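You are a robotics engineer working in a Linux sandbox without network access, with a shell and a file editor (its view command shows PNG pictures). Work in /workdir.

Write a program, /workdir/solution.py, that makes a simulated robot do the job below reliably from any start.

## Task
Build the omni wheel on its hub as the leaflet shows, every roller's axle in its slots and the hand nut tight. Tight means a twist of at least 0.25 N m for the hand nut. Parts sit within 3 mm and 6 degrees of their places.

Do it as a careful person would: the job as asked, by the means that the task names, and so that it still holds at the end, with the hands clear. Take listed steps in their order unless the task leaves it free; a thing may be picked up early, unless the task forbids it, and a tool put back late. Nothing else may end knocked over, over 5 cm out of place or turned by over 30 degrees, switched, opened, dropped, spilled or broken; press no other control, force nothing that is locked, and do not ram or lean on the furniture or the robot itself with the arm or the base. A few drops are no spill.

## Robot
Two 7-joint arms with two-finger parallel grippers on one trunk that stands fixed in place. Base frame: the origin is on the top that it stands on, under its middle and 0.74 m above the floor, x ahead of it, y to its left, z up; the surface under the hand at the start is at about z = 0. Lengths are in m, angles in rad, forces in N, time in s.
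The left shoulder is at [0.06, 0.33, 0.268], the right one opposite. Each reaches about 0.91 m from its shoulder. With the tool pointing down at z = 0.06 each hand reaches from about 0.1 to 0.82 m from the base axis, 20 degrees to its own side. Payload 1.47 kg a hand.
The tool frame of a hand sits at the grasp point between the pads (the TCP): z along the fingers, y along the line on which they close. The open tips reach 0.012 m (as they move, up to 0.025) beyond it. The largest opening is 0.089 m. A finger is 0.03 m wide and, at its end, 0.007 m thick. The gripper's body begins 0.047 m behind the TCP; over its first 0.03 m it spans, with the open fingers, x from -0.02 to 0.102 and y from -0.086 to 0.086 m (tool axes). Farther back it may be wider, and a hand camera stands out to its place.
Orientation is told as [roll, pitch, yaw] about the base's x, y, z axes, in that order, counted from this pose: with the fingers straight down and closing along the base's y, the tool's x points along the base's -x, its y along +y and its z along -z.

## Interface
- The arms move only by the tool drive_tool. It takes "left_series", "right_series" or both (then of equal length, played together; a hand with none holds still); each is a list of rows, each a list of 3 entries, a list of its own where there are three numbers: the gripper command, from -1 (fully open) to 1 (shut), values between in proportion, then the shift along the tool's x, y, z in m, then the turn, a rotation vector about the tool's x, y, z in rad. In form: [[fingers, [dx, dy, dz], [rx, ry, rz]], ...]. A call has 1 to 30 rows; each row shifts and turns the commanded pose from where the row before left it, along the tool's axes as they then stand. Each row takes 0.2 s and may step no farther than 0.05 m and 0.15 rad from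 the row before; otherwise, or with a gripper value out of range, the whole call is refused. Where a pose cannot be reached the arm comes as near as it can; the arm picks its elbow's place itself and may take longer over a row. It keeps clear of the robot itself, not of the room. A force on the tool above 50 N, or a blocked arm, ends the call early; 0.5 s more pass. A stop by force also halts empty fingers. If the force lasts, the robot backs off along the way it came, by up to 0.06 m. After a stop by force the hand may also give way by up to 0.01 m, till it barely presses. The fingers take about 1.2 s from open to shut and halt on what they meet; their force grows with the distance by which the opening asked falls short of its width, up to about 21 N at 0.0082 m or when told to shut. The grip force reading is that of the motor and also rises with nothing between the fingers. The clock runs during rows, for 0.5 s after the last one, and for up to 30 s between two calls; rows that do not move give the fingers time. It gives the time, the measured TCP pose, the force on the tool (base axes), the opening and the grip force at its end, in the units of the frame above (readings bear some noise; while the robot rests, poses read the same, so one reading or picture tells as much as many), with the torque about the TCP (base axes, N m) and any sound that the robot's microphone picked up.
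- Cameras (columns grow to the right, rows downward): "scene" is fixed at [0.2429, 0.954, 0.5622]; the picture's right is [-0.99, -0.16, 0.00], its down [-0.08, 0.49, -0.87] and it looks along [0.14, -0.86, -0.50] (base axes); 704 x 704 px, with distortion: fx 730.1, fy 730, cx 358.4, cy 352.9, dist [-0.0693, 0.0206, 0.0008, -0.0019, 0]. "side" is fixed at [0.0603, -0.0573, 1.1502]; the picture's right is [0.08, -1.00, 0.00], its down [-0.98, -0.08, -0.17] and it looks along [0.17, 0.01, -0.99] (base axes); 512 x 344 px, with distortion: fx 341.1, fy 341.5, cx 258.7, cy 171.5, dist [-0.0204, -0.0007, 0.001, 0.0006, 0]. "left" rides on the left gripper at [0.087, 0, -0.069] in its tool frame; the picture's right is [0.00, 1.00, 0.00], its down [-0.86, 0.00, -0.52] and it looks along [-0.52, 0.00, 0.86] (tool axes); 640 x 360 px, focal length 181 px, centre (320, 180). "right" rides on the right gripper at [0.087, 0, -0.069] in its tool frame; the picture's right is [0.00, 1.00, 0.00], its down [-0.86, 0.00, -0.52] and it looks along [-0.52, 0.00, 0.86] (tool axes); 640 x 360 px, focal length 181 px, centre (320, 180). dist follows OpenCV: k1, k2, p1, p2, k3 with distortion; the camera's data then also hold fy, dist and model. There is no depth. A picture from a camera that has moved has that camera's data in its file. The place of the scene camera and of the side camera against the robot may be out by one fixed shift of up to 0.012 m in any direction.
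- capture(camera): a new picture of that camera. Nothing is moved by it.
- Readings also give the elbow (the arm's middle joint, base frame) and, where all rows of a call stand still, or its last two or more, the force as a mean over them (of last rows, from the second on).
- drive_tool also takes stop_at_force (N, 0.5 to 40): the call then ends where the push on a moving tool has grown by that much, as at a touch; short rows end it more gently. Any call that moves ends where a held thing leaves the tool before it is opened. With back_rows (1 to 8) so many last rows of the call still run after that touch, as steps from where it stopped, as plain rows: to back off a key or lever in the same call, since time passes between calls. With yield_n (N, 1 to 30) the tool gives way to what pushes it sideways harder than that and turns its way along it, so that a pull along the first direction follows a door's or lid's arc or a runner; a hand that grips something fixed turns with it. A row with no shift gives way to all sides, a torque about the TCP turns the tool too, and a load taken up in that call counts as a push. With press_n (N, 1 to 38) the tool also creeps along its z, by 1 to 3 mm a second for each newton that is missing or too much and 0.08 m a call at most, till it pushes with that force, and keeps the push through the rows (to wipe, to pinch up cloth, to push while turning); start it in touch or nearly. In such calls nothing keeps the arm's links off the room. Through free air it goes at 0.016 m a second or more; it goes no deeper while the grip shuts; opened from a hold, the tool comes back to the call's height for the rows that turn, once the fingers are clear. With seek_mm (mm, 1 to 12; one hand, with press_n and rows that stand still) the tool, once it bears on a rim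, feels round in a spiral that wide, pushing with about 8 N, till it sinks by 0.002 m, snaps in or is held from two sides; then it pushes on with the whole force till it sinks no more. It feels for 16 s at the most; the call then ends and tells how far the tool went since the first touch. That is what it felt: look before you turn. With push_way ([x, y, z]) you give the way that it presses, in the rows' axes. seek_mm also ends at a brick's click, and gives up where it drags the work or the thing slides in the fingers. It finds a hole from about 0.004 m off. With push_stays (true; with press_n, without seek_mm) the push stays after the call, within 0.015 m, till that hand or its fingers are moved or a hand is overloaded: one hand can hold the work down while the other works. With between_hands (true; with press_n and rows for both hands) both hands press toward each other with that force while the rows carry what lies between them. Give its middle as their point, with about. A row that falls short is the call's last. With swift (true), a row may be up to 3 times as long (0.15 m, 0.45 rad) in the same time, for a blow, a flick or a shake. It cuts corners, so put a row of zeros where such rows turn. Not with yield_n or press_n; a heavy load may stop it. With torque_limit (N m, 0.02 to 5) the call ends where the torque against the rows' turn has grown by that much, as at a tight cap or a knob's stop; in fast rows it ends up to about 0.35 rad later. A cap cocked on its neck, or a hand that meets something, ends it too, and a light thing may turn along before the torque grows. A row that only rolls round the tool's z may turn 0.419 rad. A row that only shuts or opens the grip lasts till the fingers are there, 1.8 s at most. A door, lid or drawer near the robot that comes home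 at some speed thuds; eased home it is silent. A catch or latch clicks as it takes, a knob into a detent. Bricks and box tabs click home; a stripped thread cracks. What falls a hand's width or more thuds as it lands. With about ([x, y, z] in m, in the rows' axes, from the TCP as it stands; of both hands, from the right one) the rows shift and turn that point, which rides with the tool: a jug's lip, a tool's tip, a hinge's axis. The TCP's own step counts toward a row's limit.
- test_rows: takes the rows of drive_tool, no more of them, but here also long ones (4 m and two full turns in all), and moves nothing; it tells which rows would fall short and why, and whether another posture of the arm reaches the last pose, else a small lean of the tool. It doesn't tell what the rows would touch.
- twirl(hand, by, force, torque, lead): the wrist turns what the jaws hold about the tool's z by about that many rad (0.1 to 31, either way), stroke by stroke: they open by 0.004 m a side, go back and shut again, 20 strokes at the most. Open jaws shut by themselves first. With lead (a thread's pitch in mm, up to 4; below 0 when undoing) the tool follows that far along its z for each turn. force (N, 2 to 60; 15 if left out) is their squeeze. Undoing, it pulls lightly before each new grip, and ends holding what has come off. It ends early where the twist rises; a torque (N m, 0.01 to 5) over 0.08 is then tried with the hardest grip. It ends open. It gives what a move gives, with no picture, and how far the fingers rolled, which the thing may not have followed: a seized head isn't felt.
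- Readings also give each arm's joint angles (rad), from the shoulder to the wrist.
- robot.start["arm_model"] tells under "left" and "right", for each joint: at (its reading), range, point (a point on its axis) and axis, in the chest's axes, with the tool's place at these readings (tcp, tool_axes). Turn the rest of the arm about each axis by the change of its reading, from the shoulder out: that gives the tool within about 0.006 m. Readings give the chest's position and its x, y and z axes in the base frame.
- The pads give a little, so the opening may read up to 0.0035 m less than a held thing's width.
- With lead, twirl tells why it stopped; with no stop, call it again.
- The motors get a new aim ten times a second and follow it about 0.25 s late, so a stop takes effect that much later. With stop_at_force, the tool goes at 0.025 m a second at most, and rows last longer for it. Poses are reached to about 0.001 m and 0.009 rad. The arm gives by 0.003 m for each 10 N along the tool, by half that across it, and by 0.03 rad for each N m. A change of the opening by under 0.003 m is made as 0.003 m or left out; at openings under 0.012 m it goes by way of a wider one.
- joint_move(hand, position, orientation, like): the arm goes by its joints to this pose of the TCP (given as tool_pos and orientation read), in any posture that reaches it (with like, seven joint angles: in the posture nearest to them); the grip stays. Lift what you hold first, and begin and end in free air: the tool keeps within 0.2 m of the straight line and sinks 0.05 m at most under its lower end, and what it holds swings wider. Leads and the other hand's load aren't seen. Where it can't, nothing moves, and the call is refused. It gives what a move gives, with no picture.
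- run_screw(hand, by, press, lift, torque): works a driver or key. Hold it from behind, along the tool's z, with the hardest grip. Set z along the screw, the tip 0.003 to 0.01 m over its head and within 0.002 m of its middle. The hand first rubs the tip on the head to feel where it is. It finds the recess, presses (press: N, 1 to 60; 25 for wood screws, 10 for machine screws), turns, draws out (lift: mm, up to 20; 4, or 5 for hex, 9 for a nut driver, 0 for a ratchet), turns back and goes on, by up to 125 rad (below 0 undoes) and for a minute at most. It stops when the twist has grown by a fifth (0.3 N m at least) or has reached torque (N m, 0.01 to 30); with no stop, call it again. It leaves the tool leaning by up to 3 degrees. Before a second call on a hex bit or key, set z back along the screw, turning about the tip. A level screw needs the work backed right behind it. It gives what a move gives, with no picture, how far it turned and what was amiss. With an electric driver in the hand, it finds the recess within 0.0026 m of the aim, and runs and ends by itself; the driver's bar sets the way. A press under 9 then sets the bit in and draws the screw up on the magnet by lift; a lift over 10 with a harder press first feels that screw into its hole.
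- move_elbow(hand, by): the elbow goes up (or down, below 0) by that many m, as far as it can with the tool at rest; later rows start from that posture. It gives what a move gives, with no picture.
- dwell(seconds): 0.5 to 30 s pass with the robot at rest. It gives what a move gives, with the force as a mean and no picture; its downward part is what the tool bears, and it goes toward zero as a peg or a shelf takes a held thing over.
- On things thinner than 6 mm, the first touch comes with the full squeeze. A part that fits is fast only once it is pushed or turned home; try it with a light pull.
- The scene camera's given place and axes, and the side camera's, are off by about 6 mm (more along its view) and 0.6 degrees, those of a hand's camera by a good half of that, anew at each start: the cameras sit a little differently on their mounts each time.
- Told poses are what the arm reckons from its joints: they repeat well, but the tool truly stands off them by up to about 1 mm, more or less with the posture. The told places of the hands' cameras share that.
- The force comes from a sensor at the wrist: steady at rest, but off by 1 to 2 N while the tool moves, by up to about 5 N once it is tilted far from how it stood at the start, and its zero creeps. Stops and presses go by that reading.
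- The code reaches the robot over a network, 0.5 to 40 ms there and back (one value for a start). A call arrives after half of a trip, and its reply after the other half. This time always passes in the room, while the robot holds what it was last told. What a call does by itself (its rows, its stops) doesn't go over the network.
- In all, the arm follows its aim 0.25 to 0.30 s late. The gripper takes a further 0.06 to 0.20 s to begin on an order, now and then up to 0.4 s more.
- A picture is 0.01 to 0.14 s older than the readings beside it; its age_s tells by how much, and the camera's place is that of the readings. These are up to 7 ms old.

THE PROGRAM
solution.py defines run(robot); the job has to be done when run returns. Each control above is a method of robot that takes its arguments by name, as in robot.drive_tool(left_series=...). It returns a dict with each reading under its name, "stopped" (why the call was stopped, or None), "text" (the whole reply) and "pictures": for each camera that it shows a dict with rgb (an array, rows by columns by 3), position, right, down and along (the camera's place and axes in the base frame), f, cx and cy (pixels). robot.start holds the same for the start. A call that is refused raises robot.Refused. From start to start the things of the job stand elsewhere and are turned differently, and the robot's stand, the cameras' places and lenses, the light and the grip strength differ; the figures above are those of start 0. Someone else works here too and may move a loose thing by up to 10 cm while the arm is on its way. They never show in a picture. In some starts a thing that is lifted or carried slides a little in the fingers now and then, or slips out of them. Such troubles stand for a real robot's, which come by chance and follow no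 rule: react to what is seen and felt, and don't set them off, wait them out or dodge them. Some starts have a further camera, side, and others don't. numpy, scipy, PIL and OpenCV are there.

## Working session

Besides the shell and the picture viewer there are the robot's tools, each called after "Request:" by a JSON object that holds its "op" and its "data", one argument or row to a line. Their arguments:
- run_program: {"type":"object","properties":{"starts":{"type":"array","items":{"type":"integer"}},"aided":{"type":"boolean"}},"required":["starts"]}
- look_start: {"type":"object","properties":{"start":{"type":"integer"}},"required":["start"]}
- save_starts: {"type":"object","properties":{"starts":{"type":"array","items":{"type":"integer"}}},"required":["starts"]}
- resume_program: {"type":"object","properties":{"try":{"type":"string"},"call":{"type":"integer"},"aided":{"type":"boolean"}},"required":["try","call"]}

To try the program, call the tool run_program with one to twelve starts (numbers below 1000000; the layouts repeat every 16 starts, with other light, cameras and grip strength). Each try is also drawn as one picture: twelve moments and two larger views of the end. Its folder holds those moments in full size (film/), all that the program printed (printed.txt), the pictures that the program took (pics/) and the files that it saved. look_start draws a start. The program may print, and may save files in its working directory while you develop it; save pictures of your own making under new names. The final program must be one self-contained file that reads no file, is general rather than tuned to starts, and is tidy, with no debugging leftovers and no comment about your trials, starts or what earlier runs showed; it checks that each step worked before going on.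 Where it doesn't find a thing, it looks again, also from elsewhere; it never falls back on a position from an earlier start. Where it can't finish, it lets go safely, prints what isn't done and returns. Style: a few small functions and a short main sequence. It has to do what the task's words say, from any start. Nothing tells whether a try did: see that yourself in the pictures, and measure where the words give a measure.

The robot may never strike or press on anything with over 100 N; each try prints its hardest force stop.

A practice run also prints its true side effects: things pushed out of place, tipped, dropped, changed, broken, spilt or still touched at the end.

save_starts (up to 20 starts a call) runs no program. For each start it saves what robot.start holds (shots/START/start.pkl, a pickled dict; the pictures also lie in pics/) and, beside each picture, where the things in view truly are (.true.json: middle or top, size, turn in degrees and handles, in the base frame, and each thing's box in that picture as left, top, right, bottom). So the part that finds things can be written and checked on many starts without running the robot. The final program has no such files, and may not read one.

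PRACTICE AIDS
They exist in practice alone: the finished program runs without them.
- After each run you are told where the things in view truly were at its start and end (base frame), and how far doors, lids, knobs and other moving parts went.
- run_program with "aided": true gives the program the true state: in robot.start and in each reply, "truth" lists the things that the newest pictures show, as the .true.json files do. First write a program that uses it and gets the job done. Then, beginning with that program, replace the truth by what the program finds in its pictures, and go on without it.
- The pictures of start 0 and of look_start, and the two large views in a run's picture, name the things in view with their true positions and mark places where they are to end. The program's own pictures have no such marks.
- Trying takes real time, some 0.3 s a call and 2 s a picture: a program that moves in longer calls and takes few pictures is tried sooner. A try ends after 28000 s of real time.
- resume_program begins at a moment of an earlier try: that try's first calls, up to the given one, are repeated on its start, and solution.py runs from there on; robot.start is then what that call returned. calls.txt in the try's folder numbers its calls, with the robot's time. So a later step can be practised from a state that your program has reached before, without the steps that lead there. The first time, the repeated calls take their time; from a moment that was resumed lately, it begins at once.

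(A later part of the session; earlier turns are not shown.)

Request:
{"op": "run_program", "data": {
  "starts": [80,81,82,83,84,85,86,87,88,89,90,91]
}}

```text
start 80: the program ran to its end; ended at 725 s after 480 calls; force stops 0; side effects: none; picture: runs/046_start80/film.png
truly, at the start (base frame, m): lower spider middle [0.248, 0.155, 0.005], turned -129.0 degrees; double spider middle [0.493, 0.187, 0.013], turned -102.0 degrees; top spider middle [0.447, 0.426, 0.008], turned 20.0 degrees; wheel roller middle [0.368, -0.372, 0.014], turned 8.0 degrees; wheel roller middle [0.56, -0.302, 0.014], turned -79.0 degrees; wheel roller middle [0.156, -0.087, 0.014], turned -47.0 degrees; wheel roller middle [0.22, 0.012, 0.014], turned -13.0 degrees; wheel roller middle [0.267, -0.105, 0.014], turned 104.0 degrees; wheel roller middle [0.495, -0.132, 0.014], turned 104.0 degrees; wheel roller middle [0.129, -0.211, 0.014], turned -94.0 degrees; wheel roller middle [0.484, -0.056, 0.014], turned -101.0 degrees; thick washer middle [0.442, 0.036, 0.005], turned 97.0 degrees; hand nut middle [0.573, -0.225, 0.009], turned 71.0 degrees; wheel hub middle [0.295, 0.0, 0.062], turned -90.0 degrees; wheel leaflet middle [0.687, 0.069, 0.133], turned -91.0 degrees; tennis ball middle [0.27, 0.31, 0.037], turned 88.0 degrees
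truly, at the end (base frame, m): lower spider middle [0.295, 0.0, 0.04], turned -179.0 degrees; double spider middle [0.295, 0.0, 0.058], turned -180.0 degrees; top spider middle [0.295, 0.0, 0.078], turned -90.0 degrees; wheel roller middle [0.262, -0.034, 0.068], turned 174.0 degrees; wheel roller middle [0.262, 0.033, 0.068], turned 135.0 degrees; wheel roller middle [0.296, -0.047, 0.042], turned -89.0 degrees; wheel roller middle [0.342, 0.001, 0.042], turned -180.0 degrees; wheel roller middle [0.294, 0.047, 0.042], turned -89.0 degrees; wheel roller middle [0.328, 0.033, 0.068], turned -135.0 degrees; wheel roller middle [0.328, -0.033, 0.068], turned 135.0 degrees; wheel roller middle [0.248, -0.001, 0.042], turned 0.0 degrees; thick washer middle [0.295, -0.001, 0.09], turned 173.0 degrees; hand nut middle [0.295, 0.0, 0.104], turned 106.0 degrees; tennis ball middle [0.27, 0.31, 0.037], turned 88.0 degrees; small green dish middle [0.27, 0.31, 0.01], turned -92.0 degrees
The wheel is built.

start 81: the program ran to its end; ended at 687 s after 486 calls; force stops 0; side effects: none; picture: runs/046_start81/film.png
truly, at the start (base frame, m): lower spider middle [0.137, -0.046, 0.005], turned 56.0 degrees; double spider middle [0.435, -0.002, 0.013], turned -55.0 degrees; top spider middle [0.398, 0.209, 0.008], turned -32.0 degrees; wheel roller middle [0.211, -0.264, 0.014], turned 49.0 degrees; wheel roller middle [0.19, -0.346, 0.014], turned 22.0 degrees; wheel roller middle [0.322, -0.614, 0.014], turned -32.0 degrees; wheel roller middle [0.476, -0.454, 0.014], turned -1.0 degrees; wheel roller middle [0.379, -0.258, 0.016], turned -163.0 degrees; wheel roller middle [0.532, -0.381, 0.014], turned 7.0 degrees; wheel roller middle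 [0.209, -0.18, 0.014], turned 168.0 degrees; wheel roller middle [0.305, -0.33, 0.018], turned -118.0 degrees; thick washer middle [0.541, -0.256, 0.005], turned -179.0 degrees; hand nut middle [0.449, -0.208, 0.009], turned 116.0 degrees; wheel leaflet middle [0.7, -0.11, 0.133], turned -91.0 degrees; wheel hub middle [0.295, -0.15, 0.062], turned -90.0 degrees; tennis ball middle [0.178, 0.149, 0.037], turned 63.0 degrees
truly, at the end (base frame, m): lower spider middle [0.295, -0.15, 0.04], turned -88.0 degrees; double spider middle [0.295, -0.15, 0.058], turned 1.0 degrees; top spider middle [0.295, -0.15, 0.078], turned -89.0 degrees; wheel roller middle [0.328, -0.116, 0.068], turned 46.0 degrees; wheel roller middle [0.329, -0.182, 0.068], turned -44.0 degrees; wheel roller middle [0.261, -0.117, 0.068], turned 136.0 degrees; wheel roller middle [0.296, -0.197, 0.042], turned -88.0 degrees; wheel roller middle [0.262, -0.184, 0.068], turned 46.0 degrees; wheel roller middle [0.248, -0.151, 0.042], turned -178.0 degrees; wheel roller middle [0.342, -0.149, 0.042], turned -179.0 degrees; wheel roller middle [0.294, -0.103, 0.042], turned -88.0 degrees; thick washer middle [0.296, -0.15, 0.09], turned -87.0 degrees; hand nut middle [0.295, -0.15, 0.104], turned 165.0 degrees
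The wheel is built.

start 82: the program ran to its end; ended at 861 s after 693 calls; force stops 0; side effects: none; picture: runs/046_start82/film.png
truly, at the start (base frame, m): lower spider middle [0.128, 0.158, 0.005], turned 141.0 degrees; double spider middle [0.413, 0.159, 0.013], turned -99.0 degrees; top spider middle [0.439, 0.414, 0.008], turned -99.0 degrees; wheel roller middle [0.195, -0.11, 0.014], turned 55.0 degrees; wheel roller middle [0.114, -0.229, 0.014], turned 125.0 degrees; wheel roller middle [0.543, -0.255, 0.014], turned -99.0 degrees; wheel roller middle [0.4, -0.283, 0.018], turned 171.0 degrees; wheel roller middle [0.239, -0.037, 0.014], turned 120.0 degrees; wheel roller middle [0.246, -0.379, 0.014], turned -122.0 degrees; wheel roller middle [0.561, -0.052, 0.014], turned -157.0 degrees; wheel roller middle [0.352, -0.02, 0.014], turned -82.0 degrees; thick washer middle [0.42, 0.034, 0.005], turned 166.0 degrees; hand nut middle [0.551, 0.199, 0.009], turned -36.0 degrees; wheel hub middle [0.295, 0.05, 0.062], turned -90.0 degrees; tennis ball middle [0.289, 0.368, 0.037], turned 112.0 degrees; wheel leaflet middle [0.71, -0.006, 0.133], turned -90.0 degrees
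truly, at the end (base frame, m): lower spider middle [0.295, 0.05, 0.04], turned 91.0 degrees; double spider middle [0.295, 0.05, 0.058], turned -179.0 degrees; top spider middle [0.295, 0.05, 0.078], turned -179.0 degrees; wheel roller middle [0.296, 0.003, 0.042], turned -89.0 degrees; wheel roller middle [0.261, 0.082, 0.068], turned -44.0 degrees; wheel roller middle [0.328, 0.084, 0.068], turned -134.0 degrees; wheel roller middle [0.342, 0.05, 0.042], turned -179.0 degrees; wheel roller middle [0.329, 0.017, 0.068], turned 135.0 degrees; wheel roller middle [0.263, 0.016, 0.068], turned 46.0 degrees; wheel roller middle [0.248, 0.049, 0.042], turned 0.0 degrees; wheel roller middle [0.295, 0.097, 0.042], turned 90.0 degrees; thick washer middle [0.295, 0.05, 0.09], turned -162.0 degrees; hand nut middle [0.295, 0.05, 0.104], turned -76.0 degrees; tennis ball middle [0.289, 0.368, 0.037], turned 112.0 degrees; small green dish middle [0.289, 0.368, 0.01], turned -68.0 degrees
roller: stopped in row 13 (right hand): the held thing left the tool; the commanded pose is now the measured one
roller: right hand out of reach, approached as far as the arm can
The wheel is built.

start 83: the program ran to its end; ended at 676 s after 452 calls; force stops 0; side effects: none; picture: runs/046_start83/film.png
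truly, at the start (base frame, m): lower spider middle [0.284, 0.453, 0.005], turned -78.0 degrees; double spider middle [0.435, 0.358, 0.013], turned -7.0 degrees; top spider middle [0.48, 0.563, 0.008], turned -4.0 degrees; wheel roller middle [0.237, -0.15, 0.014], turned 64.0 degrees; wheel roller middle [0.132, 0.078, 0.014], turned 34.0 degrees; wheel roller middle [0.144, 0.212, 0.014], turned -137.0 degrees; wheel roller middle [0.541, 0.076, 0.014], turned -36.0 degrees; wheel roller middle [0.165, 0.324, 0.014], turned 6.0 degrees; wheel roller middle [0.432, 0.239, 0.014], turned 34.0 degrees; wheel roller middle [0.311, 0.151, 0.014], turned 109.0 degrees; wheel roller middle [0.545, -0.027, 0.014], turned -5.0 degrees; thick washer middle [0.523, 0.238, 0.005], turned 83.0 degrees; hand nut middle [0.215, 0.129, 0.009], turned 108.0 degrees; wheel hub middle [0.295, 0.25, 0.062], turned -90.0 degrees; tennis ball middle [0.13, 0.523, 0.037], turned 126.0 degrees; small green dish middle [0.13, 0.523, 0.01], turned -54.0 degrees
truly, at the end (base frame, m): lower spider middle [0.295, 0.25, 0.04], turned -89.0 degrees; double spider middle [0.295, 0.25, 0.058], turned -89.0 degrees; top spider middle [0.295, 0.25, 0.078], turned 1.0 degrees; wheel roller middle [0.327, 0.284, 0.068], turned 46.0 degrees; wheel roller middle [0.329, 0.218, 0.068], turned -44.0 degrees; wheel roller middle [0.261, 0.283, 0.068], turned 136.0 degrees; wheel roller middle [0.248, 0.249, 0.042], turned 1.0 degrees; wheel roller middle [0.262, 0.217, 0.068], turned -134.0 degrees; wheel roller middle [0.294, 0.297, 0.042], turned 92.0 degrees; wheel roller middle [0.296, 0.203, 0.042], turned 91.0 degrees; wheel roller middle [0.342, 0.251, 0.042], turned 1.0 degrees; thick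 washer middle [0.295, 0.25, 0.09], turned 76.0 degrees; hand nut middle [0.295, 0.25, 0.104], turned 45.0 degrees; tennis ball middle [0.13, 0.523, 0.037], turned 126.0 degrees; small green dish middle [0.13, 0.523, 0.01], turned -54.0 degrees; wheel hub middle [0.295, 0.25, 0.062], turned -88.0 degrees
The wheel is built.

start 84: the program ran to its end; ended at 780 s after 516 calls; force stops 0; side effects: none; picture: runs/046_start84/film.png
truly, at the start (base frame, m): lower spider middle [0.182, 0.184, 0.005], turned -142.0 degrees; double spider middle [0.382, 0.226, 0.013], turned -20.0 degrees; top spider middle [0.371, 0.491, 0.008], turned -145.0 degrees; wheel roller middle [0.061, 0.094, 0.014], turned 31.0 degrees; wheel roller middle [0.357, -0.272, 0.022], turned 116.0 degrees; wheel roller middle [0.369, -0.059, 0.016], turned -3.0 degrees; wheel roller middle [0.197, -0.274, 0.014], turned 63.0 degrees; wheel roller middle [0.496, -0.294, 0.014], turned 51.0 degrees; wheel roller middle [0.321, -0.045, 0.014], turned -129.0 degrees; wheel roller middle [0.071, -0.076, 0.014], turned 73.0 degrees; wheel roller middle [0.368, 0.073, 0.014], turned -161.0 degrees; thick washer middle [0.116, 0.017, 0.005], turned 91.0 degrees; hand nut middle [0.453, 0.01, 0.009], turned 26.0 degrees; wheel hub middle [0.245, 0.05, 0.062], turned -90.0 degrees; wheel leaflet middle [0.63, 0.062, 0.133], turned -89.0 degrees
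truly, at the end (base frame, m): lower spider middle [0.245, 0.05, 0.04], turned 91.0 degrees; double spider middle [0.245, 0.05, 0.058], turned 2.0 degrees; top spider middle [0.245, 0.05, 0.078], turned 91.0 degrees; wheel roller middle [0.198, 0.049, 0.042], turned -178.0 degrees; wheel roller middle [0.277, 0.084, 0.068], turned 47.0 degrees; wheel roller middle [0.246, 0.003, 0.042], turned 91.0 degrees; wheel roller middle [0.279, 0.018, 0.068], turned -43.0 degrees; wheel roller middle [0.244, 0.097, 0.042], turned 92.0 degrees; wheel roller middle [0.211, 0.082, 0.068], turned -43.0 degrees; wheel roller middle [0.213, 0.016, 0.068], turned -133.0 degrees; wheel roller middle [0.292, 0.052, 0.042], turned -178.0 degrees; thick washer middle [0.245, 0.051, 0.09], turned -54.0 degrees; hand nut middle [0.245, 0.05, 0.104], turned -8.0 degrees; tennis ball middle [0.188, 0.378, 0.037], turned 66.0 degrees; small green dish middle [0.188, 0.378, 0.01], turned -114.0 degrees
The wheel is built.

start 85: the program ran to its end; ended at 669 s after 475 calls; force stops 0; side effects: none; picture: runs/046_start85/film.png
truly, at the start (base frame, m): lower spider middle [0.213, 0.176, 0.005], turned 145.0 degrees; double spider middle [0.445, 0.164, 0.013], turned -175.0 degrees; top spider middle [0.433, 0.332, 0.008], turned 144.0 degrees; wheel roller middle [0.396, 0.051, 0.014], turned 173.0 degrees; wheel roller middle [0.461, -0.177, 0.015], turned -90.0 degrees; wheel roller middle [0.28, -0.377, 0.014], turned -166.0 degrees; wheel roller middle [0.177, -0.268, 0.014], turned -172.0 degrees; wheel roller middle [0.466, 0.048, 0.014], turned -139.0 degrees; wheel roller middle [0.464, -0.365, 0.014], turned -60.0 degrees; wheel roller middle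 [0.198, -0.06, 0.014], turned -136.0 degrees; wheel roller middle [0.363, -0.183, 0.018], turned 174.0 degrees; thick washer middle [0.502, -0.258, 0.005], turned 121.0 degrees; hand nut middle [0.505, -0.065, 0.009], turned -23.0 degrees; wheel hub middle [0.295, 0.05, 0.062], turned -90.0 degrees; tennis ball middle [0.255, 0.336, 0.037], turned 93.0 degrees; wheel leaflet middle [0.678, 0.065, 0.133], turned -91.0 degrees
truly, at the end (base frame, m): lower spider middle [0.295, 0.05, 0.04], turned 1.0 degrees; double spider middle [0.295, 0.05, 0.058], turned -178.0 degrees; top spider middle [0.295, 0.05, 0.078], turned 91.0 degrees; wheel roller middle [0.342, 0.051, 0.042], turned -179.0 degrees; wheel roller middle [0.33, 0.018, 0.068], turned -43.0 degrees; wheel roller middle [0.261, 0.082, 0.068], turned -43.0 degrees; wheel roller middle [0.327, 0.084, 0.068], turned -133.0 degrees; wheel roller middle [0.248, 0.049, 0.042], turned 1.0 degrees; wheel roller middle [0.296, 0.003, 0.042], turned 91.0 degrees; wheel roller middle [0.294, 0.097, 0.042], turned -89.0 degrees; wheel roller middle [0.262, 0.016, 0.068], turned 47.0 degrees; thick washer middle [0.296, 0.05, 0.09], turned -149.0 degrees; hand nut middle [0.295, 0.05, 0.104], turned 164.0 degrees; tennis ball middle [0.255, 0.336, 0.037], turned 93.0 degrees; small green dish middle [0.255, 0.336, 0.01], turned -87.0 degrees
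The wheel is built.

start 86: the program ran to its end; ended at 691 s after 485 calls; force stops 0; side effects: none; picture: runs/046_start86/film.png
truly, at the start (base frame, m): lower spider middle [0.059, 0.147, 0.005], turned 43.0 degrees; double spider middle [0.411, 0.277, 0.013], turned -165.0 degrees; top spider middle [0.372, 0.509, 0.008], turned 164.0 degrees; wheel roller middle [0.175, -0.034, 0.014], turned -6.0 degrees; wheel roller middle [0.467, 0.133, 0.014], turned -153.0 degrees; wheel roller middle [0.303, -0.134, 0.018], turned 77.0 degrees; wheel roller middle [0.263, -0.267, 0.015], turned -32.0 degrees; wheel roller middle [0.447, -0.121, 0.014], turned 71.0 degrees; wheel roller middle [0.357, 0.039, 0.014], turned 138.0 degrees; wheel roller middle [0.488, -0.013, 0.014], turned -37.0 degrees; wheel roller middle [0.152, 0.031, 0.014], turned -96.0 degrees; thick washer middle [0.357, 0.162, 0.005], turned -7.0 degrees; hand nut middle [0.254, 0.019, 0.009], turned -61.0 degrees; wheel hub middle [0.245, 0.1, 0.062], turned -90.0 degrees; wheel leaflet middle [0.648, 0.142, 0.133], turned -86.0 degrees
truly, at the end (base frame, m): lower spider middle [0.245, 0.1, 0.04], turned -89.0 degrees; double spider middle [0.245, 0.1, 0.058], turned -179.0 degrees; top spider middle [0.245, 0.1, 0.078], turned 91.0 degrees; wheel roller middle [0.244, 0.147, 0.042], turned 91.0 degrees; wheel roller middle [0.198, 0.099, 0.042], turned 1.0 degrees; wheel roller middle [0.279, 0.068, 0.068], turned -44.0 degrees; wheel roller middle [0.212, 0.066, 0.068], turned -134.0 degrees; wheel roller middle [0.292, 0.101, 0.042], turned -179.0 degrees; wheel roller middle [0.278, 0.134, 0.068], turned -134.0 degrees; wheel roller middle [0.246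, 0.053, 0.042], turned -89.0 degrees; wheel roller middle [0.212, 0.133, 0.068], turned -44.0 degrees; thick washer middle [0.245, 0.1, 0.09], turned -10.0 degrees; hand nut middle [0.245, 0.1, 0.104], turned -130.0 degrees; tennis ball middle [0.128, 0.444, 0.037], turned 82.0 degrees; small green dish middle [0.128, 0.444, 0.01], turned -98.0 degrees
The wheel is built.

start 87: the program ran to its end; ended at 743 s after 572 calls; force stops 0; side effects: none; picture: runs/046_start87/film.png
truly, at the start (base frame, m): lower spider middle [0.222, 0.222, 0.005], turned 69.0 degrees; double spider middle [0.383, 0.219, 0.013], turned -84.0 degrees; top spider middle [0.523, 0.445, 0.008], turned 70.0 degrees; wheel roller middle [0.405, -0.306, 0.017], turned -166.0 degrees; wheel roller middle [0.151, 0.002, 0.014], turned -45.0 degrees; wheel roller middle [0.179, -0.244, 0.014], turned 129.0 degrees; wheel roller middle [0.537, -0.118, 0.014], turned -94.0 degrees; wheel roller middle [0.426, 0.052, 0.014], turned -25.0 degrees; wheel roller middle [0.145, -0.154, 0.014], turned 172.0 degrees; wheel roller middle [0.562, -0.302, 0.014], turned 48.0 degrees; wheel roller middle [0.418, -0.371, 0.014], turned -76.0 degrees; thick washer middle [0.559, -0.219, 0.005], turned 6.0 degrees; hand nut middle [0.499, 0.027, 0.009], turned 86.0 degrees; wheel hub middle [0.295, 0.05, 0.062], turned -90.0 degrees; wheel leaflet middle [0.69, 0.088, 0.133], turned -91.0 degrees
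truly, at the end (base frame, m): lower spider middle [0.295, 0.05, 0.04], turned -89.0 degrees; double spider middle [0.295, 0.05, 0.058], turned -89.0 degrees; top spider middle [0.295, 0.05, 0.078], turned 1.0 degrees; wheel roller middle [0.327, 0.084, 0.068], turned -133.0 degrees; wheel roller middle [0.294, 0.097, 0.042], turned 92.0 degrees; wheel roller middle [0.262, 0.016, 0.068], turned -134.0 degrees; wheel roller middle [0.261, 0.083, 0.068], turned -44.0 degrees; wheel roller middle [0.296, 0.003, 0.042], turned -89.0 degrees; wheel roller middle [0.329, 0.018, 0.068], turned 136.0 degrees; wheel roller middle [0.248, 0.049, 0.042], turned -179.0 degrees; wheel roller middle [0.342, 0.052, 0.042], turned 1.0 degrees; thick washer middle [0.296, 0.05, 0.09], turned 99.0 degrees; hand nut middle [0.295, 0.05, 0.104], turned 102.0 degrees; tennis ball middle [0.231, 0.388, 0.037], turned 97.0 degrees; small green dish middle [0.231, 0.388, 0.01], turned -83.0 degrees
The wheel is built.

start 88: the program ran to its end; ended at 787 s after 538 calls; force stops 0; side effects: none; picture: runs/046_start88/film.png
truly, at the start (base frame, m): lower spider middle [0.409, 0.147, 0.005], turned -10.0 degrees; double spider middle [0.432, 0.307, 0.013], turned -84.0 degrees; top spider middle [0.438, 0.47, 0.008], turned 5.0 degrees; wheel roller middle [0.287, 0.265, 0.014], turned 53.0 degrees; wheel roller middle [0.242, -0.352, 0.014], turned -156.0 degrees; wheel roller middle [0.344, -0.32, 0.014], turned -144.0 degrees; wheel roller middle [0.375, 0.029, 0.014], turned 127.0 degrees; wheel roller middle [0.402, 0.098, 0.015], turned 98.0 degrees; wheel roller middle [0.186, -0.041, 0.014], turned -99.0 degrees; wheel roller middle [0.452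, -0.22, 0.014], turned 91.0 degrees; wheel roller middle [0.229, -0.265, 0.014], turned -133.0 degrees; thick washer middle [0.098, -0.053, 0.005], turned -28.0 degrees; hand nut middle [0.465, -0.156, 0.009], turned -75.0 degrees; wheel hub middle [0.245, 0.1, 0.062], turned -90.0 degrees; wheel leaflet middle [0.638, 0.047, 0.133], turned -85.0 degrees; tennis ball middle [0.219, 0.381, 0.037], turned 61.0 degrees
truly, at the end (base frame, m): lower spider middle [0.245, 0.1, 0.04], turned -179.0 degrees; double spider middle [0.245, 0.1, 0.058], turned -89.0 degrees; top spider middle [0.245, 0.1, 0.078], turned -89.0 degrees; wheel roller middle [0.244, 0.147, 0.042], turned 91.0 degrees; wheel roller middle [0.212, 0.066, 0.068], turned 46.0 degrees; wheel roller middle [0.279, 0.067, 0.068], turned 136.0 degrees; wheel roller middle [0.292, 0.101, 0.042], turned -179.0 degrees; wheel roller middle [0.246, 0.053, 0.042], turned -6.0 degrees; wheel roller middle [0.197, 0.099, 0.042], turned 1.0 degrees; wheel roller middle [0.277, 0.134, 0.068], turned 46.0 degrees; wheel roller middle [0.211, 0.132, 0.068], turned -44.0 degrees; thick washer middle [0.245, 0.099, 0.09], turned 7.0 degrees; hand nut middle [0.245, 0.1, 0.104], turned -136.0 degrees; tennis ball middle [0.219, 0.381, 0.037], turned 61.0 degrees; small green dish middle [0.219, 0.381, 0.01], turned -119.0 degrees
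lower spider: stopped in row 6 (left hand): the held thing left the tool; the commanded pose is now the measured one
The wheel is built.

start 89: the program ran to its end; ended at 668 s after 456 calls; force stops 0; side effects: none; picture: runs/046_start89/film.png
truly, at the start (base frame, m): lower spider middle [0.24, 0.16, 0.005], turned 3.0 degrees; double spider middle [0.417, 0.243, 0.013], turned -59.0 degrees; top spider middle [0.416, 0.475, 0.008], turned -160.0 degrees; wheel roller middle [0.142, -0.253, 0.014], turned -147.0 degrees; wheel roller middle [0.479, 0.107, 0.014], turned 98.0 degrees; wheel roller middle [0.555, -0.241, 0.014], turned 102.0 degrees; wheel roller middle [0.545, -0.151, 0.014], turned -132.0 degrees; wheel roller middle [0.433, 0.022, 0.014], turned 55.0 degrees; wheel roller middle [0.143, -0.052, 0.014], turned -41.0 degrees; wheel roller middle [0.254, -0.048, 0.014], turned -135.0 degrees; wheel roller middle [0.544, 0.034, 0.014], turned 92.0 degrees; thick washer middle [0.19, 0.046, 0.005], turned 132.0 degrees; hand nut middle [0.306, -0.38, 0.009], turned -47.0 degrees; wheel hub middle [0.295, 0.05, 0.062], turned -90.0 degrees; wheel leaflet middle [0.698, 0.023, 0.133], turned -89.0 degrees
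truly, at the end (base frame, m): lower spider middle [0.295, 0.05, 0.04], turned 1.0 degrees; double spider middle [0.295, 0.05, 0.058], turned -89.0 degrees; top spider middle [0.295, 0.05, 0.078], turned 91.0 degrees; wheel roller middle [0.262, 0.083, 0.068], turned -44.0 degrees; wheel roller middle [0.248, 0.049, 0.042], turned -179.0 degrees; wheel roller middle [0.329, 0.017, 0.068], turned 136.0 degrees; wheel roller middle [0.263, 0.016, 0.068], turned 46.0 degrees; wheel roller middle [0.296, 0.003, 0.042], turned -89.0 degrees; wheel roller middle [0.328, 0.084, 0.068], turned 46.0 degrees; wheel roller middle [0.342, 0.051, 0.042], turned -179.0 degrees; wheel roller middle [0.295, 0.097, 0.042], turned -89.0 degrees; thick washer middle [0.295, 0.05, 0.09], turned -83.0 degrees; hand nut middle [0.295, 0.05, 0.104], turned 160.0 degrees; tennis ball middle [0.253, 0.349, 0.037], turned 60.0 degrees; small green dish middle [0.253, 0.349, 0.01], turned -120.0 degrees
The wheel is built.

start 90: the program ran to its end; ended at 737 s after 510 calls; force stops 0; side effects: none; picture: runs/046_start90/film.png
truly, at the start (base frame, m): lower spider middle [0.192, 0.171, 0.005], turned -100.0 degrees; double spider middle [0.443, 0.123, 0.013], turned -103.0 degrees; top spider middle [0.412, 0.411, 0.008], turned 161.0 degrees; wheel roller middle [0.231, -0.056, 0.014], turned 99.0 degrees; wheel roller middle [0.17, 0.012, 0.014], turned -58.0 degrees; wheel roller middle [0.408, -0.4, 0.014], turned -82.0 degrees; wheel roller middle [0.314, -0.353, 0.014], turned -150.0 degrees; wheel roller middle [0.218, -0.128, 0.014], turned 77.0 degrees; wheel roller middle [0.444, 0.0, 0.014], turned -92.0 degrees; wheel roller middle [0.544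, -0.181, 0.014], turned 153.0 degrees; wheel roller middle [0.145, -0.193, 0.014], turned 29.0 degrees; thick washer middle [0.314, 0.131, 0.005], turned -84.0 degrees; hand nut middle [0.52, -0.017, 0.009], turned 36.0 degrees; wheel hub middle [0.295, 0.05, 0.062], turned -90.0 degrees
truly, at the end (base frame, m): lower spider middle [0.295, 0.05, 0.04], turned 92.0 degrees; double spider middle [0.295, 0.05, 0.058], turned -88.0 degrees; top spider middle [0.295, 0.05, 0.078], turned 91.0 degrees; wheel roller middle [0.342, 0.051, 0.042], turned -178.0 degrees; wheel roller middle [0.296, 0.003, 0.042], turned -88.0 degrees; wheel roller middle [0.327, 0.084, 0.068], turned 47.0 degrees; wheel roller middle [0.329, 0.017, 0.068], turned 137.0 degrees; wheel roller middle [0.294, 0.097, 0.042], turned 92.0 degrees; wheel roller middle [0.248, 0.048, 0.042], turned 2.0 degrees; wheel roller middle [0.261, 0.082, 0.068], turned -43.0 degrees; wheel roller middle [0.263, 0.016, 0.068], turned 47.0 degrees; thick washer middle [0.296, 0.05, 0.09], turned -171.0 degrees; hand nut middle [0.295, 0.05, 0.104], turned -17.0 degrees; tennis ball middle [0.225, 0.404, 0.037], turned 58.0 degrees; small green dish middle [0.225, 0.404, 0.01], turned -122.0 degrees
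roller: left hand out of reach, approached as far as the arm can
The wheel is built.

start 91: the program ran to its end; ended at 724 s after 515 calls; force stops 0; side effects: none; picture: runs/046_start91/film.png
truly, at the start (base frame, m): lower spider middle [0.17, 0.048, 0.005], turned -116.0 degrees; double spider middle [0.454, 0.126, 0.013], turned 67.0 degrees; top spider middle [0.504, 0.328, 0.008], turned 103.0 degrees; wheel roller middle [0.163, -0.03, 0.014], turned -101.0 degrees; wheel roller middle [0.172, -0.234, 0.014], turned -90.0 degrees; wheel roller middle [0.383, -0.126, 0.015], turned -64.0 degrees; wheel roller middle [0.227, -0.475, 0.014], turned 9.0 degrees; wheel roller middle [0.154, -0.09, 0.014], turned 120.0 degrees; wheel roller middle [0.431, -0.457, 0.014], turned -85.0 degrees; wheel roller middle [0.47, -0.167, 0.014], turned -12.0 degrees; wheel roller middle [0.413, -0.013, 0.014], turned 161.0 degrees; thick washer middle [0.511, -0.038, 0.005], turned -127.0 degrees; hand nut middle [0.498, -0.31, 0.009], turned -104.0 degrees; wheel hub middle [0.295, -0.05, 0.062], turned -90.0 degrees; wheel leaflet middle [0.687, -0.109, 0.133], turned -85.0 degrees
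truly, at the end (base frame, m): lower spider middle [0.295, -0.05, 0.04], turned -179.0 degrees; double spider middle [0.295, -0.05, 0.058], turned 1.0 degrees; top spider middle [0.295, -0.05, 0.078], turned -89.0 degrees; wheel roller middle [0.327, -0.016, 0.068], turned 46.0 degrees; wheel roller middle [0.262, -0.084, 0.068], turned -134.0 degrees; wheel roller middle [0.342, -0.049, 0.042], turned 1.0 degrees; wheel roller middle [0.329, -0.082, 0.068], turned -44.0 degrees; wheel roller middle [0.296, -0.097, 0.042], turned 91.0 degrees; wheel roller middle [0.261, -0.017, 0.068], turned 136.0 degrees; wheel roller middle [0.248, -0.051, 0.042], turned -179.0 degrees; wheel roller middle [0.294, -0.003, 0.042], turned -89.0 degrees; thick washer middle [0.295, -0.049, 0.09], turned 32.0 degrees; hand nut middle [0.295, -0.05, 0.104], turned 101.0 degrees
top spider: stopped in row 5 (left hand): the held thing left the tool; the commanded pose is now the measured one
The wheel is built.
```

```bash
cd /workdir && cmp solution.py dev/final_v3.py && echo same && wc -l solution.py && ls runs | tail -20 && ls runs/046_start88 runs/046_start88/film | head -40
```

```text
same
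1264 solution.py
044_start6
044_start7
044_start8
045_start0
045_start11
045_start13
045_start7
046_start80
046_start81
046_start82
046_start83
046_start84
046_start85
046_start86
046_start87
046_start88
046_start89
046_start90
046_start91
set026.pkl
runs/046_start88:
calls.txt
film
film.png
pics
printed.txt
solution.py

runs/046_start88/film:
00_0s.png
01_24s.png
02_60s.png
03_84s.png
04_109s.png
05_154s.png
06_197s.png
07_296s.png
08_367s.png
09_458s.png
10_700s.png
11_787s.png
```

View /workdir/runs/046_start88/film.png

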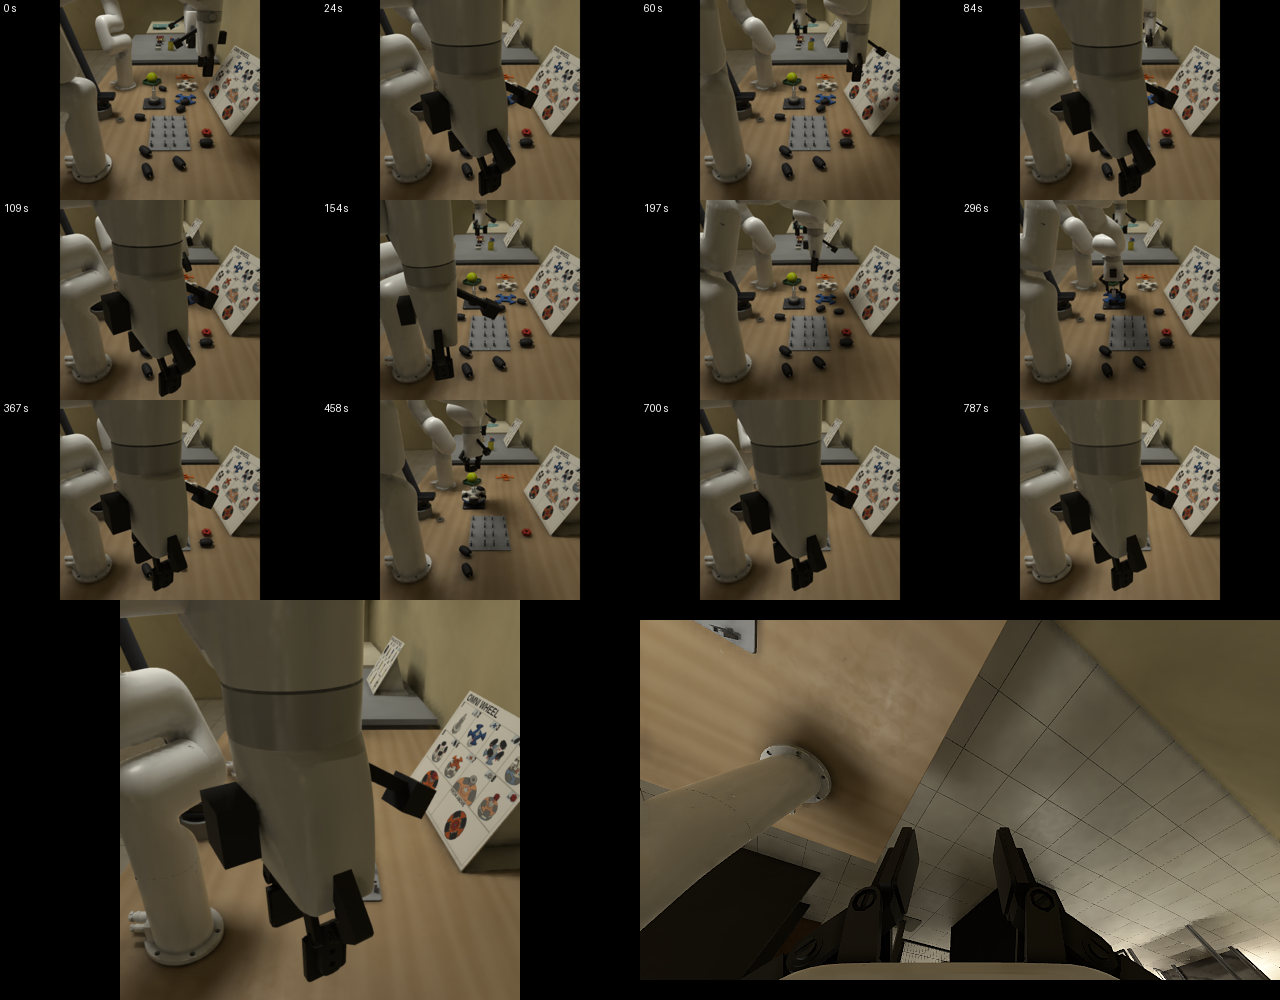

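```bash
cd /workdir && for s in 80 88; do echo "== $s"; cat runs/046_start$s/printed.txt | cut -c1-400 | tail -40; done; for s in 80 81 82 83 84 85 86 87 88 89 90 91; do cmp runs/046_start$s/solution.py solution.py && echo "$s same"; done
```

```text
== 80
The wheel is built.
== 88
lower spider: stopped in row 6 (left hand): the held thing left the tool; the commanded pose is now the measured one
The wheel is built.
80 same
81 same
82 same
83 same
84 same
85 same
86 same
87 same
88 same
89 same
90 same
91 same
```

```bash
cd /workdir && for s in 80 88; do ls runs/046_start$s/pics | grep png | tail -12; tail -15 runs/046_start$s/calls.txt | cut -c1-200; done
```

```text
459_left.png
472_left.png
474_left.png
481_left.png
497_right.png
499_right.png
503_right.png
507_right.png
511_right.png
516_right.png
520_right.png
523_right.png
466 591.9 s capture
467 592.7 s drive_tool
468 635.7 s twirl
469 635.7 s capture
470 636.5 s drive_tool
471 690.1 s twirl
472 690.2 s capture
473 691.0 s drive_tool
474 717.7 s twirl
475 717.8 s capture
476 718.8 s drive_tool
477 720.0 s drive_tool
478 720.7 s drive_tool
479 724.1 s joint_move
480 724.9 s drive_tool
518_left.png
534_left.png
536_left.png
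543_left.png
556_left.png
559_left.png
563_left.png
566_left.png
571_left.png
575_left.png
579_left.png
582_left.png
524 645.8 s capture
525 646.6 s drive_tool
526 699.8 s twirl
527 699.8 s capture
528 700.5 s drive_tool
529 753.3 s twirl
530 753.3 s capture
531 754.0 s drive_tool
532 781.0 s twirl
533 781.0 s capture
534 782.1 s drive_tool
535 783.3 s drive_tool
536 784.0 s drive_tool
537 786.6 s joint_move
538 787.3 s drive_tool
```

```bash
cd /workdir && python3 -c "
from PIL import Image
import glob
rows=[]
for s in (80,88):
    fs=sorted(glob.glob(f'runs/046_start{s}/pics/*.png'))
    fs=fs[-14:]
    print(s,[f.split('/')[-1] for f in fs])
    ims=[Image.open(f).convert('RGB').resize((480,270)) for f in fs[-12:]]
    W=Image.new('RGB',(480*4,270*3))
    for i,im in enumerate(ims): W.paste(im,((i%4)*480,(i//4)*270))
    W.save(f'/tmp/end_{s}.png')
"
```

```text
80 ['450_left.png', '452_left.png', '459_left.png', '472_left.png', '474_left.png', '481_left.png', '497_right.png', '499_right.png', '503_right.png', '507_right.png', '511_right.png', '516_right.png', '520_right.png', '523_right.png']
88 ['510_left.png', '512_left.png', '518_left.png', '534_left.png', '536_left.png', '543_left.png', '556_left.png', '559_left.png', '563_left.png', '566_left.png', '571_left.png', '575_left.png', '579_left.png', '582_left.png']
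```

View /tmp/end_88.png

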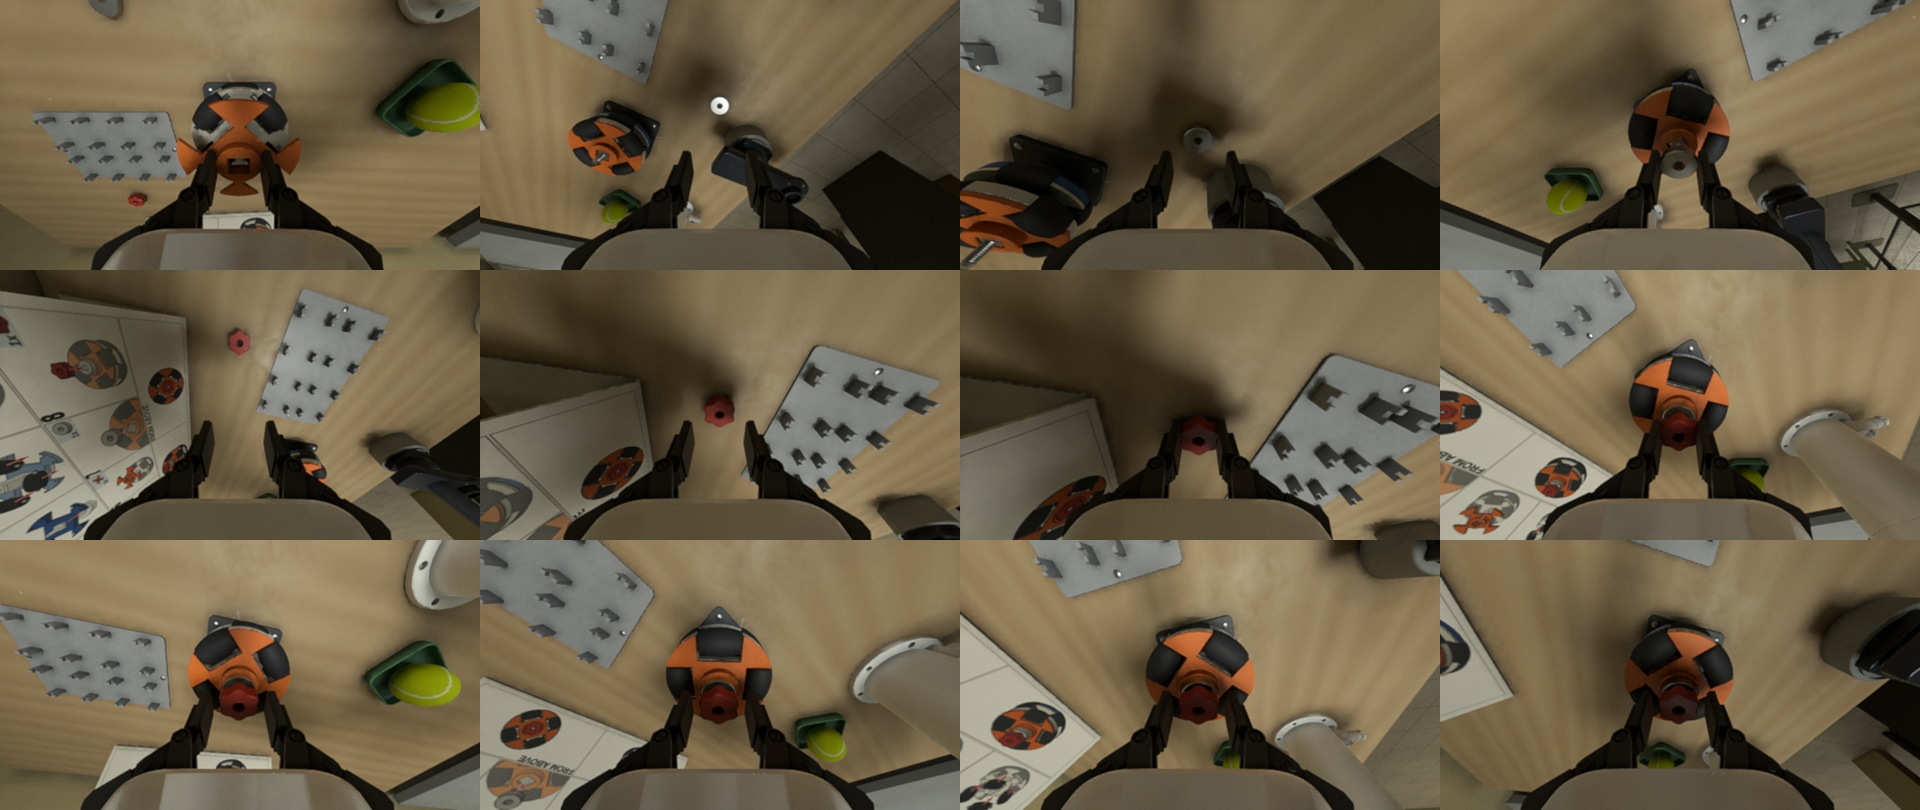

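View /tmp/end_80.png

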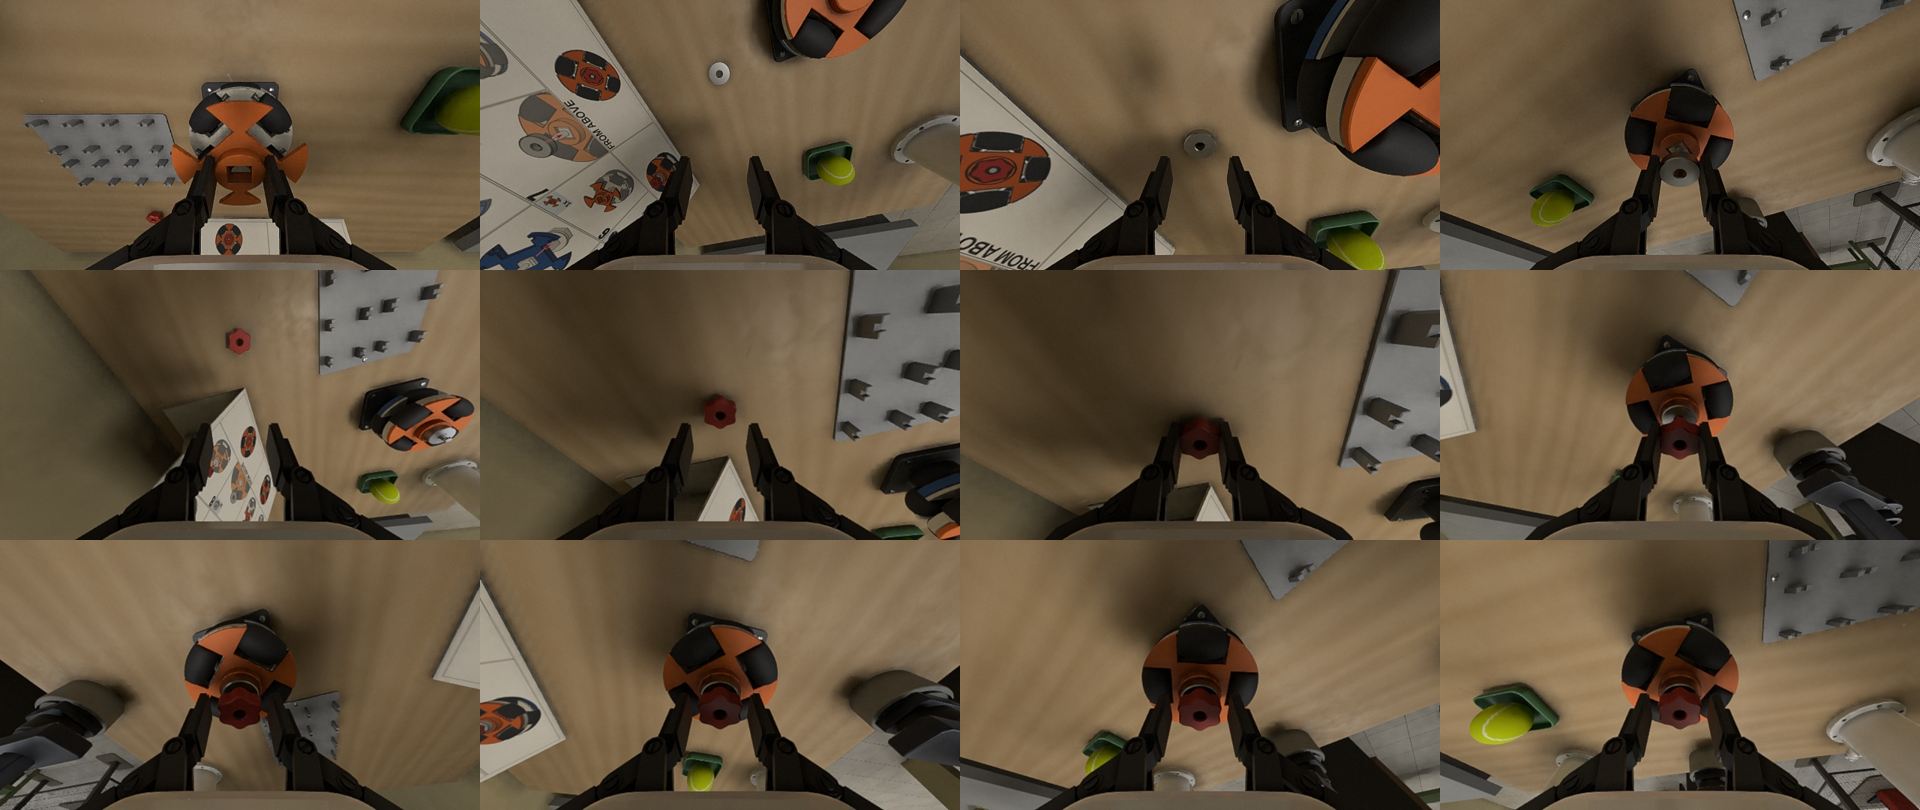

